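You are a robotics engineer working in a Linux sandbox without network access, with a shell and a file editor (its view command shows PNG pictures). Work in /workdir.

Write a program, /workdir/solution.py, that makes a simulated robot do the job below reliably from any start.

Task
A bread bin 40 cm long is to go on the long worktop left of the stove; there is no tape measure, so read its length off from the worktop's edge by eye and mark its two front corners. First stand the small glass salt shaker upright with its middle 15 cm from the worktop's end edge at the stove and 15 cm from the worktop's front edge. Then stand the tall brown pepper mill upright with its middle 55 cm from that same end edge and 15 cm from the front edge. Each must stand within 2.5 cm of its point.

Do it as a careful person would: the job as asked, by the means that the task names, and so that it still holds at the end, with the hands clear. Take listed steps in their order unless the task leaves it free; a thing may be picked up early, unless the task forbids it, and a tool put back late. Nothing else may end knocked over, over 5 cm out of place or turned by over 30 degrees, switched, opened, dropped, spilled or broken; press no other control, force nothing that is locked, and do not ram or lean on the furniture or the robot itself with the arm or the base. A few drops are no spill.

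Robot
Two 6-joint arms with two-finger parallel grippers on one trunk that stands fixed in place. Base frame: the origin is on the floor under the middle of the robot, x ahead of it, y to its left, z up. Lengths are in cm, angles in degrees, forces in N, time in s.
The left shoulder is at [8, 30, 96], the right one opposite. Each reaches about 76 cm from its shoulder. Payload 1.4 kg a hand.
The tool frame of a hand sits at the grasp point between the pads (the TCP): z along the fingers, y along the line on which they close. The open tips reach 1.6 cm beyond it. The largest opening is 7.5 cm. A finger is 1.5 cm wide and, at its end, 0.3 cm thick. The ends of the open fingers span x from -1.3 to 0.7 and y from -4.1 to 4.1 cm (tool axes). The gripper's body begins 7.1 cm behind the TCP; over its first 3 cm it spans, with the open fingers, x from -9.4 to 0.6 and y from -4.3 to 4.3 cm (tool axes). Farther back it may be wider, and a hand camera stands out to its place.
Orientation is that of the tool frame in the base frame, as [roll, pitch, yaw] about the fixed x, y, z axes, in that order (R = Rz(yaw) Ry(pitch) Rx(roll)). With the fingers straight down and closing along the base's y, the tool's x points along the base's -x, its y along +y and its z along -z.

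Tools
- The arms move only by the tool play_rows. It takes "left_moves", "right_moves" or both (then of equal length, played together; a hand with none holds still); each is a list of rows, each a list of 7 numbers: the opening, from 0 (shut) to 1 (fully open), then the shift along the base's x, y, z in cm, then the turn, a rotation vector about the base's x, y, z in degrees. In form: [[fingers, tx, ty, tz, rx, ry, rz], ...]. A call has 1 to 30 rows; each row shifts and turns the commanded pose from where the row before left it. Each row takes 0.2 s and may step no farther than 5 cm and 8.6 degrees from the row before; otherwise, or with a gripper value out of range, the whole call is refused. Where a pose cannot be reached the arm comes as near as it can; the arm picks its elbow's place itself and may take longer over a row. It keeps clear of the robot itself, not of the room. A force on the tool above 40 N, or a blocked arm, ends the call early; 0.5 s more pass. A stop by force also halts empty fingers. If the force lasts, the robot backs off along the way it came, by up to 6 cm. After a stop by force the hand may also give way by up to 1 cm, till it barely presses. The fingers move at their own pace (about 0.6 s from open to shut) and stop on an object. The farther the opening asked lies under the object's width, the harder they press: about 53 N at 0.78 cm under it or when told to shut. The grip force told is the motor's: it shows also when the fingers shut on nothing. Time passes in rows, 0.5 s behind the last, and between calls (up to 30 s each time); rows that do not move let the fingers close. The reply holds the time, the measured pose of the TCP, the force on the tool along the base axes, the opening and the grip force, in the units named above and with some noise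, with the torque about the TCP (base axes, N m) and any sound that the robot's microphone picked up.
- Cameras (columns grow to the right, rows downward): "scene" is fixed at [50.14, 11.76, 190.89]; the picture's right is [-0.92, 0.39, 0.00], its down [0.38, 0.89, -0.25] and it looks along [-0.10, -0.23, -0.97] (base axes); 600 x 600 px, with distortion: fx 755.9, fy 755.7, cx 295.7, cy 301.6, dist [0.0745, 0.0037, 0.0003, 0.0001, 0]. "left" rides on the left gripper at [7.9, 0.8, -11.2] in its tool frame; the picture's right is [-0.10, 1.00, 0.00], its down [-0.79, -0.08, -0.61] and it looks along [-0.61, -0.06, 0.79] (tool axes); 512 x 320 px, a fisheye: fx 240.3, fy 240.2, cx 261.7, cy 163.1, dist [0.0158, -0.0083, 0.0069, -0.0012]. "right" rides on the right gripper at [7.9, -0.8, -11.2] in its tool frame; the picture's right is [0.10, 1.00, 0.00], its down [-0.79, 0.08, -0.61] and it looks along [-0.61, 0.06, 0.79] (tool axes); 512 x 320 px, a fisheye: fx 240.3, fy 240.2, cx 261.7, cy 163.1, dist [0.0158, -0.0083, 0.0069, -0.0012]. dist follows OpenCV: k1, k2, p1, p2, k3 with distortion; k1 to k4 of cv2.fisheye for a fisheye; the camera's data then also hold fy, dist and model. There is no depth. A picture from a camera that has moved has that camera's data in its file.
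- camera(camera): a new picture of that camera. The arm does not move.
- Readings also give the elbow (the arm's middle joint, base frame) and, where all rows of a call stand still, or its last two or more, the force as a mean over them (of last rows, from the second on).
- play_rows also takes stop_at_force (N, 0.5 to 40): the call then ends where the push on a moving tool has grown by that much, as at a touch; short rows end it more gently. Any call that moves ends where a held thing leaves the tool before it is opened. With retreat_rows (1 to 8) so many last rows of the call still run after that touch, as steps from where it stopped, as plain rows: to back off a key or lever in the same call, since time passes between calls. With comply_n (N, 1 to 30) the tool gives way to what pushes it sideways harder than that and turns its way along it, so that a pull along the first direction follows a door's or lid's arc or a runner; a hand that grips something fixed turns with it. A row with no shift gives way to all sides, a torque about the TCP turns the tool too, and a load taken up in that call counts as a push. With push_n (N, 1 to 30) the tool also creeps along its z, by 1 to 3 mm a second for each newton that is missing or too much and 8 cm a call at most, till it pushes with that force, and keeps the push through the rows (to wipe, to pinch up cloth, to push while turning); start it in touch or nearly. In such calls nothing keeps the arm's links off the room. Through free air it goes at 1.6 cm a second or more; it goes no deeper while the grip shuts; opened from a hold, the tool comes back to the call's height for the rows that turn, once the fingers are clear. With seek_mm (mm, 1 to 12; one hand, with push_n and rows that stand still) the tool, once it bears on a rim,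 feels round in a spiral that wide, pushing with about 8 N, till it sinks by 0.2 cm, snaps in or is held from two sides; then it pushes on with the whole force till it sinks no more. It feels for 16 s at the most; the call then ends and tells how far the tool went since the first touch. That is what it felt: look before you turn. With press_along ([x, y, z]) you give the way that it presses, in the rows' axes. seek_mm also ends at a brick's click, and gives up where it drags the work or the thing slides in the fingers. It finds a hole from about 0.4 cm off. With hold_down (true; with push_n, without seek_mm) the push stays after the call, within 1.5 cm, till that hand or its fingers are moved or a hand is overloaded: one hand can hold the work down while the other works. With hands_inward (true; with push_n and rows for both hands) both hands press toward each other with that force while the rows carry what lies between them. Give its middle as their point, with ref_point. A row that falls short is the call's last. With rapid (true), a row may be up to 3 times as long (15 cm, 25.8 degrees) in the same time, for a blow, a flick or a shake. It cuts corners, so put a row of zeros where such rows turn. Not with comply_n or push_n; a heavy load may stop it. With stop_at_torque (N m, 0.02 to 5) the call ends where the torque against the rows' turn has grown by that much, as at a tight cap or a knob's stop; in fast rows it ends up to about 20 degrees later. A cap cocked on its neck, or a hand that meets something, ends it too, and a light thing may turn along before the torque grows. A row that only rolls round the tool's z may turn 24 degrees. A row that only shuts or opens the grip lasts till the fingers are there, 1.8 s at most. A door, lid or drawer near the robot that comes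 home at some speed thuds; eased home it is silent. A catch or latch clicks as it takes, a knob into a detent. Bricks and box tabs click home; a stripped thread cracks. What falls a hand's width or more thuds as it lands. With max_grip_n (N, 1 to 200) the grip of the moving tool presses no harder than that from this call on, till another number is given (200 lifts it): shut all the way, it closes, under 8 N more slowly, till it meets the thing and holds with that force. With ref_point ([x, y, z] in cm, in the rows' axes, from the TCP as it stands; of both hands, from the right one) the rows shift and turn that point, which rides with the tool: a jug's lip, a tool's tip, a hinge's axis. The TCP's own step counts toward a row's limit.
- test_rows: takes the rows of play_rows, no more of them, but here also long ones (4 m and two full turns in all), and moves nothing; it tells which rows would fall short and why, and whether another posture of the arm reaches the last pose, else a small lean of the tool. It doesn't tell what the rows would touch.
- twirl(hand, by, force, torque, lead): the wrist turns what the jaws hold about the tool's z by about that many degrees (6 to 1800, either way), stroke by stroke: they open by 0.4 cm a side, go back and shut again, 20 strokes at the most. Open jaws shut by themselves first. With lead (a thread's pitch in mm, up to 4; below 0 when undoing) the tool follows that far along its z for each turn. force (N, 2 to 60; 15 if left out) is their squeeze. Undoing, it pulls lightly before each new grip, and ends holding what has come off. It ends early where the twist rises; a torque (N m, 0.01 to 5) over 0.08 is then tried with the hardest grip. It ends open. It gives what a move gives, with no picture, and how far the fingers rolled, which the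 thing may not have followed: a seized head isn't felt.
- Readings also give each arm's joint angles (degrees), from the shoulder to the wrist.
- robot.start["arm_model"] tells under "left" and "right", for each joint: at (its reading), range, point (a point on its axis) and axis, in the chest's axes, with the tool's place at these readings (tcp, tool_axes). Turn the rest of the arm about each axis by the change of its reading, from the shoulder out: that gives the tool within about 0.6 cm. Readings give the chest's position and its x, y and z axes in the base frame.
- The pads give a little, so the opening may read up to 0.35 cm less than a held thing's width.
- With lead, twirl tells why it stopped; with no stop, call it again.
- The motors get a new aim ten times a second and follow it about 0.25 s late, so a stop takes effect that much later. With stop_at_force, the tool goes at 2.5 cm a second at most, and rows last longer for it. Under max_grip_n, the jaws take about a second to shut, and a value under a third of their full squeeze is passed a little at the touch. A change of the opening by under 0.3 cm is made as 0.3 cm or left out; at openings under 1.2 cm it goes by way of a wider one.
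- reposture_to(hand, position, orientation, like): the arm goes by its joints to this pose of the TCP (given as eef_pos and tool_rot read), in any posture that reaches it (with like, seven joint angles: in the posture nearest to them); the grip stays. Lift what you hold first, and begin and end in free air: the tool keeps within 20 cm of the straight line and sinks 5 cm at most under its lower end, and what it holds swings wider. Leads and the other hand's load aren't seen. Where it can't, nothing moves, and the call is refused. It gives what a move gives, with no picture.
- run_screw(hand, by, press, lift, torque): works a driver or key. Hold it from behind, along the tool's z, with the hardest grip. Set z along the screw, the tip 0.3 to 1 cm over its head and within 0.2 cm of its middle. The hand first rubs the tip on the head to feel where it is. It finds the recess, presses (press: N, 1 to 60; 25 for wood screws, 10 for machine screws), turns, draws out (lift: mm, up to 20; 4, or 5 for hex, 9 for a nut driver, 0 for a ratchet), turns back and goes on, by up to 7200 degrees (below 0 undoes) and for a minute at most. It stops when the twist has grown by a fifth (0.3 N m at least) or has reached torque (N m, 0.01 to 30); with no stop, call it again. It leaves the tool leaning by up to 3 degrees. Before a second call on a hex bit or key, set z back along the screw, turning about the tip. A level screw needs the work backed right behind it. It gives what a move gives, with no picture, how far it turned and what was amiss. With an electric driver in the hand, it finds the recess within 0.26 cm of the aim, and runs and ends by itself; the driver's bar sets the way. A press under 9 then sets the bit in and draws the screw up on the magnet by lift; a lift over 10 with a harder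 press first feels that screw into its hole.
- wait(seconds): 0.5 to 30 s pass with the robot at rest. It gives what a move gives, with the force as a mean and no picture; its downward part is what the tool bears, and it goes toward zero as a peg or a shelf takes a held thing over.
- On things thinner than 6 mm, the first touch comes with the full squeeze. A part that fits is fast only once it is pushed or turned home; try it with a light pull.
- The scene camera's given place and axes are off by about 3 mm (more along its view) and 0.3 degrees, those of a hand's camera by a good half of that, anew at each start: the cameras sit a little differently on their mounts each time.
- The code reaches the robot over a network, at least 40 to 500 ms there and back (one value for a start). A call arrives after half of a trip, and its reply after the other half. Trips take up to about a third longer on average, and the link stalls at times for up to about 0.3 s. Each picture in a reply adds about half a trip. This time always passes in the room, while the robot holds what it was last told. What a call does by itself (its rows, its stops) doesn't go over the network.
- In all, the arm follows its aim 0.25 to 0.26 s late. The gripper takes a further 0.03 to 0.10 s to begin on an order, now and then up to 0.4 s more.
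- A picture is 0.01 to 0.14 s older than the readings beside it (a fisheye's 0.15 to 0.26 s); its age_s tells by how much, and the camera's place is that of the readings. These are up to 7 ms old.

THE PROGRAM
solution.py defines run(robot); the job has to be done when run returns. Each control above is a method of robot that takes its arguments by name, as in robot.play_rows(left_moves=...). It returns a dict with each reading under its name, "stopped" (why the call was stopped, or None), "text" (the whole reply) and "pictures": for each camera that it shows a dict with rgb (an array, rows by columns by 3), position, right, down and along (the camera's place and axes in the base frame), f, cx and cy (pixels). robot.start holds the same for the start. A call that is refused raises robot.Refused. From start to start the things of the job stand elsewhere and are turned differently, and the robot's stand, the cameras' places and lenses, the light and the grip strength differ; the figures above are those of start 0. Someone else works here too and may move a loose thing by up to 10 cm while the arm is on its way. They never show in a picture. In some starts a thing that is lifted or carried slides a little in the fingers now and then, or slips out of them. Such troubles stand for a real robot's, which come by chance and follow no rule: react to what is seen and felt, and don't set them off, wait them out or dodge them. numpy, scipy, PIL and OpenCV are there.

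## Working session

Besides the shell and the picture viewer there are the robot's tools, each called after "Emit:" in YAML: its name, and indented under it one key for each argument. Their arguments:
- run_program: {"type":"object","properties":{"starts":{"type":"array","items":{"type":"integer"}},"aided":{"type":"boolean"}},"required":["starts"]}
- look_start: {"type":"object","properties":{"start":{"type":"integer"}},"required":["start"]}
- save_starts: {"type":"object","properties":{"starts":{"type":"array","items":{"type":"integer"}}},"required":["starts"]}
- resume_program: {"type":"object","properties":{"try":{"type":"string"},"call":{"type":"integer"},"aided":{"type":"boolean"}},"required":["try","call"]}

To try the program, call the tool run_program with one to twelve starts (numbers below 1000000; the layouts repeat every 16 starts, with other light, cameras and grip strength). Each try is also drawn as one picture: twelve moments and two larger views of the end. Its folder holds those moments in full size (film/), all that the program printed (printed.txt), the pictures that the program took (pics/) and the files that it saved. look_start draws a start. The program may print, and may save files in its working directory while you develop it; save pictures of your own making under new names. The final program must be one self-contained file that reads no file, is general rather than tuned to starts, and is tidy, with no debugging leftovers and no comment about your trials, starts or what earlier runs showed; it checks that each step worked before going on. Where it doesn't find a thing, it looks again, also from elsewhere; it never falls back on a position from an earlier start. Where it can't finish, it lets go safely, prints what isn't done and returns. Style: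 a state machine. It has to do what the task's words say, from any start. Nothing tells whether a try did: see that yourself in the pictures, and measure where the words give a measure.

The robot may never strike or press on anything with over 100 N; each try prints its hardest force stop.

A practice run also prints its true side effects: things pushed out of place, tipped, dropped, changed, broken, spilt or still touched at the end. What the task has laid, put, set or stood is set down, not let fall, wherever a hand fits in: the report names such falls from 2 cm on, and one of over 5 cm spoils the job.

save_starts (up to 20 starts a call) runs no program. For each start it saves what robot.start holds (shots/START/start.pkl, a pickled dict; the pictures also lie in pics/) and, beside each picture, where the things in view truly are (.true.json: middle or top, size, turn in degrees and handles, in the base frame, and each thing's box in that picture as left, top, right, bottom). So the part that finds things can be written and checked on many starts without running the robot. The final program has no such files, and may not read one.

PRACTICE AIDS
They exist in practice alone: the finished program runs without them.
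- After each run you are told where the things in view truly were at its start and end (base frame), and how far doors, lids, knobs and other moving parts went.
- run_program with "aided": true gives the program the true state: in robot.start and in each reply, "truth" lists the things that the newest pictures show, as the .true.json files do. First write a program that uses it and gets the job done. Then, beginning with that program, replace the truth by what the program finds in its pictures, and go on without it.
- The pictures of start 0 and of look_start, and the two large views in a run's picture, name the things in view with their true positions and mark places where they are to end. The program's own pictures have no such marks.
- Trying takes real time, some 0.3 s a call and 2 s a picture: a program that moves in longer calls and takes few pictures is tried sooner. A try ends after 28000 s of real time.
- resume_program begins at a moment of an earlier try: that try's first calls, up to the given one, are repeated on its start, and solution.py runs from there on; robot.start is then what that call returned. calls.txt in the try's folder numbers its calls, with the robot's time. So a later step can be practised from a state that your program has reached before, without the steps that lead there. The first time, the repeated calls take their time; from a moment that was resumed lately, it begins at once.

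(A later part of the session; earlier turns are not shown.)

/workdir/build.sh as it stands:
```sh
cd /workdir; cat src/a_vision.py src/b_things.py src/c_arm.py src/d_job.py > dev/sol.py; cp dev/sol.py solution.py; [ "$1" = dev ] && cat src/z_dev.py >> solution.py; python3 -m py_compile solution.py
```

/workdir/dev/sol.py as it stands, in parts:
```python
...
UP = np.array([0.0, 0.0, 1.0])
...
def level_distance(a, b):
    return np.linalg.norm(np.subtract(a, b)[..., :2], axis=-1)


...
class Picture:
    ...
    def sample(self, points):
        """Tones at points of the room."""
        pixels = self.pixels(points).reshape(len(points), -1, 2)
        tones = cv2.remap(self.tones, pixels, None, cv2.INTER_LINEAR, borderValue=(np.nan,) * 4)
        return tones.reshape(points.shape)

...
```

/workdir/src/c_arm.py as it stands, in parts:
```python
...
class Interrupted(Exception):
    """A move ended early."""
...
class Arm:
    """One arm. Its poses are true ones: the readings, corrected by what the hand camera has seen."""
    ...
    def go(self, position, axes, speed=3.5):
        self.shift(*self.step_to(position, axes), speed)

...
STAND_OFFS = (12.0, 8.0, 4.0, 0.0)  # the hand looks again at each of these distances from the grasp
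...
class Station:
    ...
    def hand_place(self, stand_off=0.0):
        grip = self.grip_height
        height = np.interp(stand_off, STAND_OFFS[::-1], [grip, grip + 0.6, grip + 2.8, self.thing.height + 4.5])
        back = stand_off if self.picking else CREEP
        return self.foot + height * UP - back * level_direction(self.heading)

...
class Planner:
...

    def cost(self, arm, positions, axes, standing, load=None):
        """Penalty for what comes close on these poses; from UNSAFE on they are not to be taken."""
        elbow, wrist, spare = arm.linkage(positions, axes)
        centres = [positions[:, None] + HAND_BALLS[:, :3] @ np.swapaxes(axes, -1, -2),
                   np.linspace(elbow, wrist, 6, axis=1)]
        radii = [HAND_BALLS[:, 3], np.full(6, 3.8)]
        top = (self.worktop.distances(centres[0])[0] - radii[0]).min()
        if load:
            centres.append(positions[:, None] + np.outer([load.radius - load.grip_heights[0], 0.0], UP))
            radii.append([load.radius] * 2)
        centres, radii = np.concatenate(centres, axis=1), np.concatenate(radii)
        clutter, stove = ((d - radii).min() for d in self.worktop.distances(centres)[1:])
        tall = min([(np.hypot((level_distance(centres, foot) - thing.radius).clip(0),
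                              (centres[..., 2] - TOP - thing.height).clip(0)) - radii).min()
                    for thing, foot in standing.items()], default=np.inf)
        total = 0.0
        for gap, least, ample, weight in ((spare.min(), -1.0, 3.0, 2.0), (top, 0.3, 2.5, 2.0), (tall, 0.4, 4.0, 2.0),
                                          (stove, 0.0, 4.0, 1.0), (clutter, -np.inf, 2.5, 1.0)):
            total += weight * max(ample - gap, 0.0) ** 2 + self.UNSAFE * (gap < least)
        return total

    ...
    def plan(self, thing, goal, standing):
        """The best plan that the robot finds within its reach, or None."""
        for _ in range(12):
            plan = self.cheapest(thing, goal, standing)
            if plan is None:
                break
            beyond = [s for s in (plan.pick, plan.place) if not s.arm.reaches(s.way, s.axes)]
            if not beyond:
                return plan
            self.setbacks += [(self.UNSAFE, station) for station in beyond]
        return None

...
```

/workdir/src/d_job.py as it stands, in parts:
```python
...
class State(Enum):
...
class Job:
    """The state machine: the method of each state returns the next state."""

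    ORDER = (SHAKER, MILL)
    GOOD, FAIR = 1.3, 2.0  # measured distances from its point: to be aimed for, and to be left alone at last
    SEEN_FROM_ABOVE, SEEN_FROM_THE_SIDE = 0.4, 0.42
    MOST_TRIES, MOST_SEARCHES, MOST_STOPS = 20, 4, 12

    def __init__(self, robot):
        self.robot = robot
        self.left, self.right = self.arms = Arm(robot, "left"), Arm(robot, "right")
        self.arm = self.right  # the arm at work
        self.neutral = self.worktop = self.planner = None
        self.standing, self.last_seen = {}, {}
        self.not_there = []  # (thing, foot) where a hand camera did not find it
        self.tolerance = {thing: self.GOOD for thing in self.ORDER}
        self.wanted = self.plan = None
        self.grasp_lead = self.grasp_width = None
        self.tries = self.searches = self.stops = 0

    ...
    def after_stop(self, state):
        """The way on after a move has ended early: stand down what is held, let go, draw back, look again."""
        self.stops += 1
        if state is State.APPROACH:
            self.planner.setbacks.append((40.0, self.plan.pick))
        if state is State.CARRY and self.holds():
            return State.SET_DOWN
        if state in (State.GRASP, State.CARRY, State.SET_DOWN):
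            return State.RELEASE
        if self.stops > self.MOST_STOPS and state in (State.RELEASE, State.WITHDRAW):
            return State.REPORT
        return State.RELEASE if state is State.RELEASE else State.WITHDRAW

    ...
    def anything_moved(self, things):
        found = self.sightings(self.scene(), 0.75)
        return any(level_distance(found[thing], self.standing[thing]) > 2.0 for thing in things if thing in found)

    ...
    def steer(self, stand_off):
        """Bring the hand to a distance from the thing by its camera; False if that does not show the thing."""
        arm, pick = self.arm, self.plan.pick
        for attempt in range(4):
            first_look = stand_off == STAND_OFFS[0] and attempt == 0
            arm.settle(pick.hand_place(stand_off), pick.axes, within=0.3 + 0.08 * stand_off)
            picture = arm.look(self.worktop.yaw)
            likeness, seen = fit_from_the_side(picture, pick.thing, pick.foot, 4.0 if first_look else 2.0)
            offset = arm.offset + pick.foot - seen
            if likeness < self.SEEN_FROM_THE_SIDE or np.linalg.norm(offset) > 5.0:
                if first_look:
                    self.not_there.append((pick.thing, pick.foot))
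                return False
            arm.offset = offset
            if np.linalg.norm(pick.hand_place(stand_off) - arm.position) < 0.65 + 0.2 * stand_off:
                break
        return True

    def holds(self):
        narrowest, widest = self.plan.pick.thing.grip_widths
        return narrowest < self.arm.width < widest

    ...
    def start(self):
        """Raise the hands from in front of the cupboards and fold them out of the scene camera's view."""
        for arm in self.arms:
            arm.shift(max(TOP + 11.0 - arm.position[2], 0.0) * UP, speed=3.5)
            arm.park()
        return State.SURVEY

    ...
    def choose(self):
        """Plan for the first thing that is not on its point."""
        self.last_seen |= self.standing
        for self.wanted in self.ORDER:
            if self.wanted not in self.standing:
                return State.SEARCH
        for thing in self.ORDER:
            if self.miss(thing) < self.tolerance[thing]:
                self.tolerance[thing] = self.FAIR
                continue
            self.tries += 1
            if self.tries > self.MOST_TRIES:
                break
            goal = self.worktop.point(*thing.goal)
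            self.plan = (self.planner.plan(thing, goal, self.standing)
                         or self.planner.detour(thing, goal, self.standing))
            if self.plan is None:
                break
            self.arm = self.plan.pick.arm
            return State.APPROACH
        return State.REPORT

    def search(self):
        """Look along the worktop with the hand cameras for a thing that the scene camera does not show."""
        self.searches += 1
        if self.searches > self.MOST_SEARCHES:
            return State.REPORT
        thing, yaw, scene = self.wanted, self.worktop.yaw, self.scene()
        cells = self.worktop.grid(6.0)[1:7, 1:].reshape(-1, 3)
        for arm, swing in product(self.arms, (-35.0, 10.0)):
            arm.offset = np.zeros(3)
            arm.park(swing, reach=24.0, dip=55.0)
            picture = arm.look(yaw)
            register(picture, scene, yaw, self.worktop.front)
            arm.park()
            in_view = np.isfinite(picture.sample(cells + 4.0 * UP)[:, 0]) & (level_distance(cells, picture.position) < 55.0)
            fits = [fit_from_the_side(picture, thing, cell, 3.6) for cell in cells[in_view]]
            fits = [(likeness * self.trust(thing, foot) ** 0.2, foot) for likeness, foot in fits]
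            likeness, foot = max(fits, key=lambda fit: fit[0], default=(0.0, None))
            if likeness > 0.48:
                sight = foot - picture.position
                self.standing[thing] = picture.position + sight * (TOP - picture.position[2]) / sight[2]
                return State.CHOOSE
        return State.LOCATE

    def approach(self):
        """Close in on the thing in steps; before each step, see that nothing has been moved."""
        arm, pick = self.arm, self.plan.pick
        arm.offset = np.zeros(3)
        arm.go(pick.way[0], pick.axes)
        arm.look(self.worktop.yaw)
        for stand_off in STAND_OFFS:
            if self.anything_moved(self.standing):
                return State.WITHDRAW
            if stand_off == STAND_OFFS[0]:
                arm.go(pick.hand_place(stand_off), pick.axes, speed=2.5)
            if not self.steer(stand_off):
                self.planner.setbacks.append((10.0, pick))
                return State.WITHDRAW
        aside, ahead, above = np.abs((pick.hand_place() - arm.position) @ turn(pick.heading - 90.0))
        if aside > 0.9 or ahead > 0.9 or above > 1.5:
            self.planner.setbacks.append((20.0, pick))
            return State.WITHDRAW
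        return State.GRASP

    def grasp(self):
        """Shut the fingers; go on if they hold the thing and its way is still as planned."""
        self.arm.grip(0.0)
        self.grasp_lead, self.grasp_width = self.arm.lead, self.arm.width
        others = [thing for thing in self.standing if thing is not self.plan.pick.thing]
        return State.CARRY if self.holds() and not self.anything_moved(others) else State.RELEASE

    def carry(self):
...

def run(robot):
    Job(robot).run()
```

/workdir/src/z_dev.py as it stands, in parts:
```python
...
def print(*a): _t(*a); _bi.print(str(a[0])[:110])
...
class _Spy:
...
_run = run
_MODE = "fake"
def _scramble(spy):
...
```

Emit:
run_program:
  starts: [44,45,46,47,49,53]
  aided: true

```text
start 44: the program ran to its end; ended at 146 s after 96 calls; force stops 0; side effects: none; picture: runs/012_start44/film.png
truly, at the start (base frame, cm): salt shaker middle [44.9, -4.2, 95.8], turned 91.0 degrees; worktop top [72.0, 31.6, 91.4], turned -90.0 degrees; pepper mill middle [58.1, -1.3, 100.4], turned 157.0 degrees; back left burner knob middle [35.3, -46.5, 83.8], turned to 0.0 degrees (shut 0.0, open 165.0); front left burner knob middle [35.3, -56.5, 83.8], turned to 0.0 degrees (shut 0.0, open 165.0); burner grate middle [52.2, -55.0, 92.2], turned -90.0 degrees; frying pan middle [47.9, -64.2, 97.8], turned -118.0 degrees; wooden spoon middle [50.2, -68.1, 98.5], turned -123.0 degrees; oven knob middle [35.3, -76.7, 83.8], turned to 0.0 degrees (shut 0.0, open 265.0); right base cupboard door middle [40.9, 42.1, 51.5], turned to 0.0 degrees (shut 0.0, open 108.0); garlic dish middle [69.5, -25.0, 93.7], turned -90.0 degrees; chopping board middle [74.7, 21.0, 92.0], turned -87.0 degrees
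truly, at the end (base frame, cm): salt shaker middle [50.8, -23.6, 95.8], turned 66.0 degrees; worktop top [72.0, 31.6, 91.4], turned -90.0 degrees; pepper mill middle [49.5, 16.6, 100.4], turned 171.0 degrees; back left burner knob middle [35.3, -46.5, 83.8], turned to 0.0 degrees (shut 0.0, open 165.0); front left burner knob middle [35.3, -56.5, 83.8], turned to 0.0 degrees (shut 0.0, open 165.0); frying pan middle [47.9, -64.2, 97.8], turned -118.0 degrees; burner grate middle [52.2, -55.0, 92.2], turned -90.0 degrees; wooden spoon middle [50.2, -68.1, 98.5], turned -123.0 degrees
truly, parts that move: back left burner knob turns from 0 (shut) to 165 (open) degrees: 0 at the start, 0 to 0 on the way, 0 at the end; front left burner knob turns from 0 (shut) to 165 (open) degrees: 0 at the start, 0 to 0 on the way, 0 at the end; oven knob turns from 0 (shut) to 265 (open) degrees: 0 at the start, 0 to 0 on the way, 0 at the end; right base cupboard door turns from 0 (shut) to 108 (open) degrees: 0 at the start, 0 to 0 on the way, 0 at the end; top drawer slides from 0 (shut) to 575 (open) mm: 0 at the start, 0 to 0 on the way, 0 at the end; second drawer slides from 0 (shut) to 575 (open) mm: 0 at the start, 0 to 0 on the way, 0 at the end
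fake salt shaker [-3.78, 5.15, 0.0] 9
Done: the salt shaker stands 0.6 cm from its point.
Done: the pepper mill stands 0.3 cm from its point.
sta sur loc cho app wit FULL FULL loc cho rep

start 45: the program ran to its end; ended at 143 s after 129 calls; force stops 0; side effects: none; picture: runs/012_start45/film.png
truly, at the start (base frame, cm): salt shaker middle [53.7, -6.6, 95.8], turned 171.0 degrees; worktop top [82.0, 31.6, 91.4], turned -90.0 degrees; pepper mill middle [58.6, 9.3, 100.4], turned 155.0 degrees; back left burner knob middle [45.3, -46.5, 83.8], turned to 0.0 degrees (shut 0.0, open 165.0); front left burner knob middle [45.3, -56.5, 83.8], turned to 0.0 degrees (shut 0.0, open 165.0); burner grate middle [62.2, -55.0, 92.2], turned -90.0 degrees; frying pan middle [57.9, -64.2, 97.8], turned -118.0 degrees; garlic dish middle [79.5, -25.0, 93.7], turned -90.0 degrees; right base cupboard door middle [50.9, 42.1, 51.5], turned to 0.0 degrees (shut 0.0, open 108.0); wooden spoon middle [60.2, -68.1, 98.5], turned -123.0 degrees; chilli dish middle [78.5, -13.0, 93.7], turned -90.0 degrees; top drawer middle [75.2, -7.9, 78.5], slid to 0.0 (shut 0.0, open 57.5); chopping board middle [84.7, 21.0, 92.0], turned -87.0 degrees
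truly, at the end (base frame, cm): salt shaker middle [60.0, -22.8, 95.8], turned 153.0 degrees; worktop top [82.0, 31.6, 91.4], turned -90.0 degrees; pepper mill middle [59.6, 16.9, 100.4], turned 163.0 degrees; back left burner knob middle [45.3, -46.5, 83.8], turned to 0.0 degrees (shut 0.0, open 165.0); front left burner knob middle [45.3, -56.5, 83.8], turned to 0.0 degrees (shut 0.0, open 165.0)
truly, parts that move: back left burner knob turns from 0 (shut) to 165 (open) degrees: 0 at the start, 0 to 0 on the way, 0 at the end; front left burner knob turns from 0 (shut) to 165 (open) degrees: 0 at the start, 0 to 0 on the way, 0 at the end; right base cupboard door turns from 0 (shut) to 108 (open) degrees: 0 at the start, 0 to 0 on the way, 0 at the end; top drawer slides from 0 (shut) to 575 (open) mm: 0 at the start, 0 to 0 on the way, 0 at the end; second drawer slides from 0 (shut) to 575 (open) mm: 0 at the start, 0 to 0 on the way, 0 at the end
fake salt shaker [5.01, -0.31, 0.0] 1
Done: the salt shaker stands 0.5 cm from its point.
Done: the pepper mill stands 0.5 cm from its point.
sta sur FULL FULL FULL loc cho rep

start 46: the program ran to its end; ended at 111 s after 98 calls; force stops 0; side effects: none; picture: runs/012_start46/film.png
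truly, at the start (base frame, cm): salt shaker middle [44.2, -2.1, 95.8], turned -93.0 degrees; worktop top [72.0, 31.6, 91.4], turned -90.0 degrees; pepper mill middle [51.3, 0.8, 100.4], turned -159.0 degrees; back left burner knob middle [35.3, -46.5, 83.8], turned to 0.0 degrees (shut 0.0, open 165.0); front left burner knob middle [35.3, -56.5, 83.8], turned to 0.0 degrees (shut 0.0, open 165.0); burner grate middle [52.2, -55.0, 92.2], turned -90.0 degrees; frying pan middle [47.9, -64.2, 97.8], turned -118.0 degrees; wooden spoon middle [50.2, -68.1, 98.5], turned -123.0 degrees; oven knob middle [35.3, -76.7, 83.8], turned to 0.0 degrees (shut 0.0, open 265.0); right base cupboard door middle [40.9, 42.1, 51.5], turned to 0.0 degrees (shut 0.0, open 108.0); garlic dish middle [69.5, -25.0, 93.7], turned -90.0 degrees; chopping board middle [74.7, 21.0, 92.0], turned -87.0 degrees
truly, at the end (base frame, cm): salt shaker middle [51.3, -23.5, 95.8], turned -121.0 degrees; worktop top [72.0, 31.6, 91.4], turned -90.0 degrees; pepper mill middle [49.7, 16.4, 100.4], turned -143.0 degrees; back left burner knob middle [35.3, -46.5, 83.8], turned to 0.0 degrees (shut 0.0, open 165.0); front left burner knob middle [35.3, -56.5, 83.8], turned to 0.0 degrees (shut 0.0, open 165.0); frying pan middle [47.9, -64.2, 97.8], turned -118.0 degrees; burner grate middle [52.2, -55.0, 92.2], turned -90.0 degrees; wooden spoon middle [50.2, -68.1, 98.5], turned -123.0 degrees
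truly, parts that move: back left burner knob turns from 0 (shut) to 165 (open) degrees: 0 at the start, 0 to 0 on the way, 0 at the end; front left burner knob turns from 0 (shut) to 165 (open) degrees: 0 at the start, 0 to 0 on the way, 0 at the end; oven knob turns from 0 (shut) to 265 (open) degrees: 0 at the start, 0 to 0 on the way, 0 at the end; right base cupboard door turns from 0 (shut) to 108 (open) degrees: 0 at the start, 0 to 0 on the way, 0 at the end; top drawer slides from 0 (shut) to 575 (open) mm: 0 at the start, 0 to 0 on the way, 0 at the end; second drawer slides from 0 (shut) to 575 (open) mm: 0 at the start, 0 to 0 on the way, 0 at the end
fake pepper mill [-7.33, -0.16, 0.0] 9
Done: the salt shaker stands 0.8 cm from its point.
Done: the pepper mill stands 0.7 cm from its point.
sta sur FULL loc cho app wit FULL loc cho rep

start 47: the program ran to its end; ended at 153 s after 94 calls; force stops 0; side effects: none; picture: runs/012_start47/film.png
truly, at the start (base frame, cm): salt shaker middle [51.0, -0.5, 95.8], turned 11.0 degrees; worktop top [72.0, 36.6, 91.4], turned -90.0 degrees; pepper mill middle [58.5, 21.6, 100.4], turned -90.0 degrees; back left burner knob middle [35.3, -41.5, 83.8], turned to 0.0 degrees (shut 0.0, open 165.0); front left burner knob middle [35.3, -51.5, 83.8], turned to 0.0 degrees (shut 0.0, open 165.0); burner grate middle [52.2, -50.0, 92.2], turned -90.0 degrees; frying pan middle [47.9, -59.2, 97.8], turned -118.0 degrees; wooden spoon middle [50.2, -63.1, 98.5], turned -123.0 degrees; oven knob middle [35.3, -71.7, 83.8], turned to 0.0 degrees (shut 0.0, open 265.0); right base cupboard door middle [40.9, 47.1, 51.5], turned to 0.0 degrees (shut 0.0, open 108.0); garlic dish middle [69.5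, -20.0, 93.7], turned -90.0 degrees
truly, at the end (base frame, cm): salt shaker middle [50.4, -18.4, 95.8], turned -7.0 degrees; worktop top [72.0, 36.6, 91.4], turned -90.0 degrees; pepper mill middle [49.9, 21.5, 100.4], turned -91.0 degrees; back left burner knob middle [35.3, -41.5, 83.8], turned to 0.0 degrees (shut 0.0, open 165.0); front left burner knob middle [35.3, -51.5, 83.8], turned to 0.0 degrees (shut 0.0, open 165.0); frying pan middle [47.9, -59.2, 97.8], turned -118.0 degrees; burner grate middle [52.2, -50.0, 92.2], turned -90.0 degrees; wooden spoon middle [50.2, -63.1, 98.5], turned -123.0 degrees
truly, parts that move: back left burner knob turns from 0 (shut) to 165 (open) degrees: 0 at the start, 0 to 0 on the way, 0 at the end; front left burner knob turns from 0 (shut) to 165 (open) degrees: 0 at the start, 0 to 0 on the way, 0 at the end; oven knob turns from 0 (shut) to 265 (open) degrees: 0 at the start, 0 to 0 on the way, 0 at the end; right base cupboard door turns from 0 (shut) to 108 (open) degrees: 0 at the start, 0 to 0 on the way, 0 at the end; top drawer slides from 0 (shut) to 575 (open) mm: 0 at the start, 0 to 0 on the way, 0 at the end; second drawer slides from 0 (shut) to 575 (open) mm: 0 at the start, 0 to 0 on the way, 0 at the end
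fake salt shaker [-1.7, -2.07, 0.0] 1
Done: the salt shaker stands 0.2 cm from its point.
Done: the pepper mill stands 0.1 cm from its point.
sta sur loc cho app wit FULL FULL loc cho rep

start 49: the program ran to its end; ended at 148 s after 124 calls; force stops 0; side effects: none; picture: runs/012_start49/film.png
truly, at the start (base frame, cm): salt shaker middle [56.9, -1.8, 95.8], turned 58.0 degrees; worktop top [72.0, 31.6, 91.4], turned -90.0 degrees; pepper mill middle [50.1, 9.8, 100.4], turned 107.0 degrees; back left burner knob middle [35.3, -46.5, 83.8], turned to 0.0 degrees (shut 0.0, open 165.0); front left burner knob middle [35.3, -56.5, 83.8], turned to 0.0 degrees (shut 0.0, open 165.0); burner grate middle [52.2, -55.0, 92.2], turned -90.0 degrees; frying pan middle [47.9, -64.2, 97.8], turned -118.0 degrees; wooden spoon middle [50.2, -68.1, 98.5], turned -123.0 degrees; right base cupboard door middle [40.9, 42.1, 51.5], turned to 0.0 degrees (shut 0.0, open 108.0); oven knob middle [35.3, -76.7, 83.8], turned to 0.0 degrees (shut 0.0, open 265.0); garlic dish middle [69.5, -25.0, 93.7], turned -90.0 degrees
truly, at the end (base frame, cm): salt shaker middle [50.2, -23.3, 95.8], turned 41.0 degrees; worktop top [72.0, 31.6, 91.4], turned -90.0 degrees; pepper mill middle [49.6, 16.7, 100.4], turned 115.0 degrees; back left burner knob middle [35.3, -46.5, 83.8], turned to 0.0 degrees (shut 0.0, open 165.0); front left burner knob middle [35.3, -56.5, 83.8], turned to 0.0 degrees (shut 0.0, open 165.0); frying pan middle [47.9, -64.2, 97.8], turned -118.0 degrees; burner grate middle [52.2, -55.0, 92.2], turned -90.0 degrees; wooden spoon middle [50.2, -68.1, 98.5], turned -123.0 degrees
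truly, parts that move: back left burner knob turns from 0 (shut) to 165 (open) degrees: 0 at the start, 0 to 0 on the way, 0 at the end; front left burner knob turns from 0 (shut) to 165 (open) degrees: 0 at the start, 0 to 0 on the way, 0 at the end; right base cupboard door turns from 0 (shut) to 108 (open) degrees: 0 at the start, 0 to 0 on the way, 0 at the end; oven knob turns from 0 (shut) to 265 (open) degrees: 0 at the start, 0 to 0 on the way, 0 at the end; top drawer slides from 0 (shut) to 575 (open) mm: 0 at the start, 0 to 0 on the way, 0 at the end; second drawer slides from 0 (shut) to 575 (open) mm: 0 at the start, 0 to 0 on the way, 0 at the end; timer dial turns from 0 (shut) to 355 (open) degrees: 0 at the start, 0 to 0 on the way, 0 at the end
fake salt shaker [-3.03, -6.94, 0.0] 1
Done: the salt shaker stands 0.2 cm from its point.
Done: the pepper mill stands 0.4 cm from its point.
sta sur FULL loc cho app wit FULL FULL loc cho rep

start 53: the program ran to its end; ended at 106 s after 97 calls; force stops 0; side effects: none; picture: runs/012_start53/film.png
truly, at the start (base frame, cm): salt shaker middle [54.0, -3.5, 95.8], turned -79.0 degrees; worktop top [67.0, 36.6, 91.4], turned -90.0 degrees; pepper mill middle [49.9, 28.6, 100.4], turned 142.0 degrees; back left burner knob middle [30.3, -41.5, 83.8], turned to 0.0 degrees (shut 0.0, open 165.0); front left burner knob middle [30.3, -51.5, 83.8], turned to 0.0 degrees (shut 0.0, open 165.0); frying pan middle [42.9, -59.2, 97.8], turned -118.0 degrees; burner grate middle [47.2, -50.0, 92.2], turned -90.0 degrees; wooden spoon middle [45.2, -63.1, 98.5], turned -123.0 degrees; oven knob middle [30.3, -71.7, 83.8], turned to 0.0 degrees (shut 0.0, open 265.0); chopping board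 middle [69.7, 26.0, 92.0], turned -87.0 degrees; lemon middle [71.0, 36.0, 95.4], turned -60.0 degrees
truly, at the end (base frame, cm): salt shaker middle [45.4, -18.4, 95.8], turned -85.0 degrees; worktop top [67.0, 36.6, 91.4], turned -90.0 degrees; pepper mill middle [45.2, 22.2, 100.4], turned 141.0 degrees; back left burner knob middle [30.3, -41.5, 83.8], turned to 0.0 degrees (shut 0.0, open 165.0); frying pan middle [42.9, -59.2, 97.8], turned -118.0 degrees; burner grate middle [47.2, -50.0, 92.2], turned -90.0 degrees; front left burner knob middle [30.3, -51.5, 83.8], turned to 0.0 degrees (shut 0.0, open 165.0); wooden spoon middle [45.2, -63.1, 98.5], turned -123.0 degrees
truly, parts that move: back left burner knob turns from 0 (shut) to 165 (open) degrees: 0 at the start, 0 to 0 on the way, 0 at the end; front left burner knob turns from 0 (shut) to 165 (open) degrees: 0 at the start, 0 to 0 on the way, 0 at the end; oven knob turns from 0 (shut) to 265 (open) degrees: 0 at the start, 0 to 0 on the way, 0 at the end; top drawer slides from 0 (shut) to 575 (open) mm: 0 at the start, 0 to 0 on the way, 0 at the end; second drawer slides from 0 (shut) to 575 (open) mm: 0 at the start, 0 to 0 on the way, 0 at the end; timer dial turns from 0 (shut) to 355 (open) degrees: 0 at the start, 0 to 0 on the way, 0 at the end
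fake pepper mill [-2.43, 4.41, 0.0] 9
Done: the salt shaker stands 0.2 cm from its point.
Done: the pepper mill stands 0.1 cm from its point.
sta sur FULL loc cho app wit FULL loc cho rep
```

```bash
cd /workdir && python3 - <<'E'
p='src/d_job.py'; s=open(p).read()
def rep(a,b):
    global s
    assert s.count(a)==1,(a,s.count(a))
    s=s.replace(a,b)
rep('GOOD, FAIR = 1.3, 2.0','GOOD, FAIR = 1.1, 1.8')
rep('''            if self.anything_moved(self.standing):
                return State.WITHDRAW
            if stand_off == STAND_OFFS[0]:
                arm.go(pick.hand_place(stand_off), pick.axes, speed=2.5)
            if not self.steer(stand_off):
                self.planner.setbacks.append((10.0, pick))
                return State.WITHDRAW
''','''            if self.anything_moved(self.standing) or not self.steer(stand_off):
                self.planner.discourage(pick, 10.0)
                return State.WITHDRAW
''')
rep('''            self.planner.setbacks.append((20.0, pick))
''','''            self.planner.discourage(pick, 20.0)
''')
rep('self.planner.setbacks.append((40.0, self.plan.pick))','self.planner.discourage(self.plan.pick, 40.0)')
rep('''            first_look = stand_off == STAND_OFFS[0] and attempt == 0
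''','''            first_look = stand_off == STAND_OFFS[0] and attempt == 0
            if first_look:
                arm.go(pick.hand_place(stand_off), pick.axes, speed=2.5)
''')
rep('''        return State.CARRY if self.holds() and not self.anything_moved(others) else State.RELEASE
''','''        if self.holds() and not self.anything_moved(others):
            return State.CARRY
        self.planner.discourage(self.plan.pick, 10.0)
        return State.RELEASE
''')
rep('''            if self.plan is None:
                break
''','''            if self.plan is None:
                self.doubted.append((thing, self.standing[thing]))
                return State.LOCATE
''')
rep('self.not_there = []  # (thing, foot) where a hand camera did not find it','self.doubted = []  # (thing, foot) of sightings that led to nothing')
s=s.replace('not_there','doubted')
rep('''            in_view = np.isfinite(picture.sample(cells + 4.0 * UP)[:, 0]) & (level_distance(cells, picture.position) < 55.0)
''','''            near = cells[level_distance(cells, picture.position) < 55.0]
            in_view = np.isfinite(picture.sample(near + 4.0 * UP)[:, 0])
''')
rep('for cell in cells[in_view]','for cell in near[in_view]')
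rep('''        for self.wanted in self.ORDER:
            if self.wanted not in self.standing:
                return State.SEARCH
''','''        if len(self.standing) < len(self.ORDER):
            return State.SEARCH
''')
rep('''        thing, yaw, scene = self.wanted, self.worktop.yaw, self.scene()
''','''        thing = next(thing for thing in self.ORDER if thing not in self.standing)
        yaw, scene = self.worktop.yaw, self.scene()
''')
rep('self.wanted = self.plan = None','self.plan = None')
open(p,'w').write(s)
p='src/c_arm.py'; s=open(p).read()
rep('''    def cost(self, arm''','''    def discourage(self, station, penalty):
        self.setbacks.append((penalty, station))

    def cost(self, arm''')
rep('''            self.setbacks += [(self.UNSAFE, station) for station in beyond]
''','''            for station in beyond:
                self.discourage(station, self.UNSAFE)
''')
open(p,'w').write(s)
p='src/z_dev.py'; s=open(p).read()
s=s.replace('_MODE = "fake"','_MODE = "blind"')
s=s.replace('''def run(robot):
    try:
        spy = _Spy(robot)
''','''def _blind(spy):
    rng = np.random.default_rng(int(abs(spy.start["left_eef_pos"][0] * 1e4 + spy.start["right_eef_pos"][2] * 100)))
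    sg = Job.sightings; t = Job.ORDER[rng.integers(2)]; _bi.print("blind to", t.name)
    def sightings(self, scene, least):
        out = sg(self, scene, least)
        if self.searches == 0: out.pop(t, None)
        return out
    Job.sightings = sightings
    pl = Arm.play; st = dict(n=0, at=set(rng.choice(np.arange(3, 70), 3).tolist()))
    def play(self, rows):
        st["n"] += 1
        if st["n"] in st["at"]:
            pl(self, rows[:max(len(rows) // 2, 1)]); raise Interrupted(self, "fake stop")
        pl(self, rows)
    Arm.play = play
def run(robot):
    try:
        spy = _Spy(robot)
        if _MODE == "blind": _blind(spy)
''')
open(p,'w').write(s)
E
sh build.sh dev; awk 'length>120' dev/sol.py | wc -l; python3 -m pyflakes dev/sol.py 2>&1 | head -5
```

```text
0
python3.13: No module named pyflakes
```

Emit:
run_program:
  starts: [51,54,56,60]
  aided: true

```text
start 51: the program ran to its end; ended at 273 s after 177 calls; force stops 0; side effects: none; picture: runs/013_start51/film.png
truly, at the start (base frame, cm): salt shaker middle [71.3, -9.3, 95.8], turned 0.0 degrees; worktop top [77.0, 26.6, 91.4], turned -90.0 degrees; pepper mill middle [62.8, 14.2, 100.4], turned -40.0 degrees; back left burner knob middle [40.3, -51.5, 83.8], turned to 0.0 degrees (shut 0.0, open 165.0); front left burner knob middle [40.3, -61.5, 83.8], turned to 0.0 degrees (shut 0.0, open 165.0); burner grate middle [57.2, -60.0, 92.2], turned -90.0 degrees; right base cupboard door middle [45.9, 37.1, 51.5], turned to 0.0 degrees (shut 0.0, open 108.0); frying pan middle [52.9, -69.2, 97.8], turned -118.0 degrees; garlic dish middle [74.5, -30.0, 93.7], turned -90.0 degrees; top drawer middle [70.2, -12.9, 78.5], slid to 0.0 (shut 0.0, open 57.5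); chilli dish middle [73.5, -18.0, 93.7], turned -90.0 degrees
truly, at the end (base frame, cm): salt shaker middle [55.0, -28.4, 95.8], turned -15.0 degrees; worktop top [77.0, 26.6, 91.4], turned -90.0 degrees; pepper mill middle [54.7, 12.4, 100.4], turned -41.0 degrees; back left burner knob middle [40.3, -51.5, 83.8], turned to 0.0 degrees (shut 0.0, open 165.0); front left burner knob middle [40.3, -61.5, 83.8], turned to 0.0 degrees (shut 0.0, open 165.0)
truly, parts that move: back left burner knob turns from 0 (shut) to 165 (open) degrees: 0 at the start, 0 to 0 on the way, 0 at the end; front left burner knob turns from 0 (shut) to 165 (open) degrees: 0 at the start, 0 to 0 on the way, 0 at the end; right base cupboard door turns from 0 (shut) to 108 (open) degrees: 0 at the start, 0 to 0 on the way, 0 at the end; top drawer slides from 0 (shut) to 575 (open) mm: 0 at the start, 0 to 0 on the way, 0 at the end; second drawer slides from 0 (shut) to 575 (open) mm: 0 at the start, 0 to 0 on the way, 0 at the end; timer dial turns from 0 (shut) to 355 (open) degrees: 0 at the start, 0 to 0 on the way, 0 at the end
blind to pepper mill
CARRY was interrupted: fake stop
RELEASE was interrupted: fake stop
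APPROACH was interrupted: fake stop
Done: the salt shaker stands 0.5 cm from its point.
Done: the pepper mill stands 0.7 cm from its point.
sta sur loc cho sea cho app gra car set rel rel wit FULL loc cho app wit FULL FULL loc cho rep

start 54: the program ran to its end; ended at 289 s after 160 calls; force stops 0; side effects: none; picture: runs/013_start54/film.png
truly, at the start (base frame, cm): salt shaker middle [65.2, 21.0, 95.8], turned -15.0 degrees; worktop top [67.0, 56.6, 91.4], turned -90.0 degrees; pepper mill middle [50.3, 46.8, 100.4], turned -45.0 degrees; oven knob middle [30.3, -51.7, 83.8], turned to 0.0 degrees (shut 0.0, open 265.0); wooden spoon middle [45.2, -43.1, 98.5], turned -123.0 degrees; front left burner knob middle [30.3, -31.5, 83.8], turned to 0.0 degrees (shut 0.0, open 165.0); frying pan middle [42.9, -39.2, 97.8], turned -118.0 degrees; burner grate middle [47.2, -30.0, 92.2], turned -90.0 degrees; front right burner knob middle [30.3, -71.9, 83.8], turned to 0.0 degrees (shut 0.0, open 165.0); back left burner knob middle [30.3, -21.5, 83.8], turned to 0.0 degrees (shut 0.0, open 165.0); burner grate middle [47.2, -73.8, 92.2], turned -90.0 degrees; chilli dish middle [63.5, 12.0, 93.7], turned -90.0 degrees; back right burner knob middle [30.3, -81.9, 83.8], turned to 0.0 degrees (shut 0.0, open 165.0); top drawer middle [60.2, 17.1, 78.5], slid to 0.0 (shut 0.0, open 57.5); chopping board middle [69.7, 46.0, 92.0], turned -87.0 degrees
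truly, at the end (base frame, cm): salt shaker middle [45.4, 1.9, 95.8], turned -72.0 degrees; pepper mill middle [45.0, 42.1, 100.4], turned -48.0 degrees; wooden spoon middle [45.2, -43.1, 98.5], turned -123.0 degrees; frying pan middle [42.9, -39.2, 97.8], turned -118.0 degrees; front left burner knob middle [30.3, -31.5, 83.8], turned to 0.0 degrees (shut 0.0, open 165.0); burner grate middle [47.2, -30.0, 92.2], turned -90.0 degrees; oven knob middle [30.3, -51.7, 83.8], turned to 0.0 degrees (shut 0.0, open 265.0); back left burner knob middle [30.3, -21.5, 83.8], turned to 0.0 degrees (shut 0.0, open 165.0)
truly, parts that move: oven knob turns from 0 (shut) to 265 (open) degrees: 0 at the start, 0 to 0 on the way, 0 at the end; front left burner knob turns from 0 (shut) to 165 (open) degrees: 0 at the start, 0 to 0 on the way, 0 at the end; front right burner knob turns from 0 (shut) to 165 (open) degrees: 0 at the start, 0 to 0 on the way, 0 at the end; back left burner knob turns from 0 (shut) to 165 (open) degrees: 0 at the start, 0 to 0 on the way, 0 at the end; back right burner knob turns from 0 (shut) to 165 (open) degrees: 0 at the start, 0 to 0 on the way, 0 at the end; top drawer slides from 0 (shut) to 575 (open) mm: 0 at the start, 0 to 0 on the way, 0 at the end; timer dial turns from 0 (shut) to 355 (open) degrees: 0 at the start, 0 to 0 on the way, 0 at the end; second drawer slides from 0 (shut) to 575 (open) mm: 0 at the start, 0 to 0 on the way, 0 at the end
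blind to salt shaker
SEARCH was interrupted: fake stop
APPROACH was interrupted: fake stop
RELEASE was interrupted: fake stop
Done: the salt shaker stands 0.3 cm from its point.
Done: the pepper mill stands 0.2 cm from its point.
sta sur loc cho sea wit loc cho app wit loc cho app gra car set rel rel wit FULL FULL loc cho rep

start 56: the program ran to its end; ended at 184 s after 138 calls; force stops 0; side effects: none; picture: runs/013_start56/film.png
truly, at the start (base frame, cm): salt shaker middle [58.8, -7.6, 95.8], turned 150.0 degrees; pepper mill middle [60.4, 9.1, 100.4], turned -53.0 degrees; back left burner knob middle [45.3, -46.5, 83.8], turned to 0.0 degrees (shut 0.0, open 165.0); front left burner knob middle [45.3, -56.5, 83.8], turned to 0.0 degrees (shut 0.0, open 165.0); burner grate middle [62.2, -55.0, 92.2], turned -90.0 degrees; frying pan middle [57.9, -64.2, 97.8], turned -118.0 degrees; garlic dish middle [79.5, -25.0, 93.7], turned -90.0 degrees; right base cupboard door middle [50.9, 42.1, 51.5], turned to 0.0 degrees (shut 0.0, open 108.0); wooden spoon middle [60.2, -68.1, 98.5], turned -123.0 degrees; chilli dish middle [78.5, -13.0, 93.7], turned -90.0 degrees; top drawer middle [75.2, -7.9, 78.5], slid to 0.0 (shut 0.0, open 57.5); chopping board middle [84.7, 21.0, 92.0], turned -87.0 degrees
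truly, at the end (base frame, cm): salt shaker middle [60.8, -22.5, 95.8], turned 134.0 degrees; worktop top [82.0, 31.6, 91.4], turned -90.0 degrees; pepper mill middle [59.5, 16.7, 100.4], turned -67.0 degrees; back left burner knob middle [45.3, -46.5, 83.8], turned to 0.0 degrees (shut 0.0, open 165.0); front left burner knob middle [45.3, -56.5, 83.8], turned to 0.0 degrees (shut 0.0, open 165.0)
truly, parts that move: back left burner knob turns from 0 (shut) to 165 (open) degrees: 0 at the start, 0 to 0 on the way, 0 at the end; front left burner knob turns from 0 (shut) to 165 (open) degrees: 0 at the start, 0 to 0 on the way, 0 at the end; right base cupboard door turns from 0 (shut) to 108 (open) degrees: 0 at the start, 0 to 0 on the way, 0 at the end; top drawer slides from 0 (shut) to 575 (open) mm: 0 at the start, 0 to 0 on the way, 0 at the end; second drawer slides from 0 (shut) to 575 (open) mm: 0 at the start, 0 to 0 on the way, 0 at the end
blind to pepper mill
START was interrupted: fake stop
GRASP was interrupted: fake stop
APPROACH was interrupted: fake stop
Done: the salt shaker stands 0.8 cm from its point.
Done: the pepper mill stands 0.6 cm from its point.
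sta wit sta sur loc cho sea cho app gra rel wit FULL loc cho app wit FULL loc cho rep

start 60: the program ran to its end; ended at 203 s after 148 calls; force stops 0; side effects: none; picture: runs/013_start60/film.png
truly, at the start (base frame, cm): salt shaker middle [44.9, -4.2, 95.8], turned 91.0 degrees; pepper mill middle [58.1, -1.3, 100.4], turned 157.0 degrees; back left burner knob middle [35.3, -46.5, 83.8], turned to 0.0 degrees (shut 0.0, open 165.0); front left burner knob middle [35.3, -56.5, 83.8], turned to 0.0 degrees (shut 0.0, open 165.0); burner grate middle [52.2, -55.0, 92.2], turned -90.0 degrees; frying pan middle [47.9, -64.2, 97.8], turned -118.0 degrees; wooden spoon middle [50.2, -68.1, 98.5], turned -123.0 degrees; oven knob middle [35.3, -76.7, 83.8], turned to 0.0 degrees (shut 0.0, open 265.0); right base cupboard door middle [40.9, 42.1, 51.5], turned to 0.0 degrees (shut 0.0, open 108.0); garlic dish middle [69.5, -25.0, 93.7], turned -90.0 degrees; chopping board middle [74.7, 21.0, 92.0], turned -87.0 degrees
truly, at the end (base frame, cm): salt shaker middle [50.0, -23.0, 95.8], turned 67.0 degrees; worktop top [72.0, 31.6, 91.4], turned -90.0 degrees; pepper mill middle [50.3, 16.5, 100.4], turned 174.0 degrees; back left burner knob middle [35.3, -46.5, 83.8], turned to 0.0 degrees (shut 0.0, open 165.0); front left burner knob middle [35.3, -56.5, 83.8], turned to 0.0 degrees (shut 0.0, open 165.0); frying pan middle [47.9, -64.2, 97.8], turned -118.0 degrees; burner grate middle [52.2, -55.0, 92.2], turned -90.0 degrees; wooden spoon middle [50.2, -68.1, 98.5], turned -123.0 degrees
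truly, parts that move: back left burner knob turns from 0 (shut) to 165 (open) degrees: 0 at the start, 0 to 0 on the way, 0 at the end; front left burner knob turns from 0 (shut) to 165 (open) degrees: 0 at the start, 0 to 0 on the way, 0 at the end; oven knob turns from 0 (shut) to 265 (open) degrees: 0 at the start, 0 to 0 on the way, 0 at the end; right base cupboard door turns from 0 (shut) to 108 (open) degrees: 0 at the start, 0 to 0 on the way, 0 at the end; top drawer slides from 0 (shut) to 575 (open) mm: 0 at the start, 0 to 0 on the way, 0 at the end; second drawer slides from 0 (shut) to 575 (open) mm: 0 at the start, 0 to 0 on the way, 0 at the end; timer dial turns from 0 (shut) to 355 (open) degrees: 0 at the start, 0 to 0 on the way, 0 at the end
blind to salt shaker
APPROACH was interrupted: fake stop
CARRY was interrupted: fake stop
Done: the salt shaker stands 0.4 cm from its point.
Done: the pepper mill stands 0.5 cm from its point.
sta sur loc cho sea cho app gra car set rel wit loc cho app wit FULL FULL loc cho rep
```

```bash
cd /workdir && sed -i 's/^_MODE = .*/_MODE = ""/' src/z_dev.py && sh build.sh && wc -l solution.py && sed -n '/^class Job/,/    def start/p' solution.py | sed -n '1,45p' && python3 - <<'E'
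import ast,re,collections
s=open('/workdir/solution.py').read()
names=collections.Counter(re.findall(r'[A-Za-z_][A-Za-z_0-9]*',s))
t=ast.parse(s)
defs=[n.name for n in ast.walk(t) if isinstance(n,(ast.FunctionDef,ast.ClassDef))]+[x.id for n in ast.walk(t) if isinstance(n,ast.Assign) for tg in n.targets for x in ast.walk(tg) if isinstance(x,ast.Name)]+[x.attr for n in ast.walk(t) if isinstance(n,ast.Assign) for tg in n.targets for x in ast.walk(tg) if isinstance(x,ast.Attribute)]
print('used once:',sorted({d for d in defs if names[d]==1}))
print(re.findall(r'open\(|pickle|truth',s))
E
```

```text
1142 solution.py
class Job:
    """The state machine: the method of each state returns the next state."""

    ORDER = (SHAKER, MILL)
    GOOD, FAIR = 1.1, 1.8  # measured distances from its point: to be aimed for, and to be left alone at last
    SEEN_FROM_ABOVE, SEEN_FROM_THE_SIDE = 0.4, 0.42
    MOST_TRIES, MOST_SEARCHES, MOST_STOPS = 20, 4, 12

    def __init__(self, robot):
        self.robot = robot
        self.left, self.right = self.arms = Arm(robot, "left"), Arm(robot, "right")
        self.arm = self.right  # the arm at work
        self.neutral = self.worktop = self.planner = None
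        self.standing, self.last_seen = {}, {}
        self.doubted = []  # (thing, foot) of sightings that led to nothing
        self.tolerance = {thing: self.GOOD for thing in self.ORDER}
        self.plan = None
        self.grasp_lead = self.grasp_width = None
        self.tries = self.searches = self.stops = 0

    def run(self):
        state = State.START
        while state is not State.END:
            try:
                state = getattr(self, state.name.lower())()
            except Interrupted as stop:
                print(f"{state.name} was interrupted: {stop}")
                self.arm = stop.arm
                state = self.after_stop(state)

    def after_stop(self, state):
        """The way on after a move has ended early: stand down what is held, let go, draw back, look again."""
        self.stops += 1
        if state is State.APPROACH:
            self.planner.discourage(self.plan.pick, 40.0)
        if state is State.CARRY and self.holds():
            return State.SET_DOWN
        if state in (State.GRASP, State.CARRY, State.SET_DOWN):
            return State.RELEASE
        if self.stops > self.MOST_STOPS and state in (State.RELEASE, State.WITHDRAW):
            return State.REPORT
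        return State.RELEASE if state is State.RELEASE else State.WITHDRAW

    # Looking

used once: ['approach', 'carry', 'choose', 'locate', 'release', 'report', 'search', 'set_down', 'survey', 'withdraw']
[]
```

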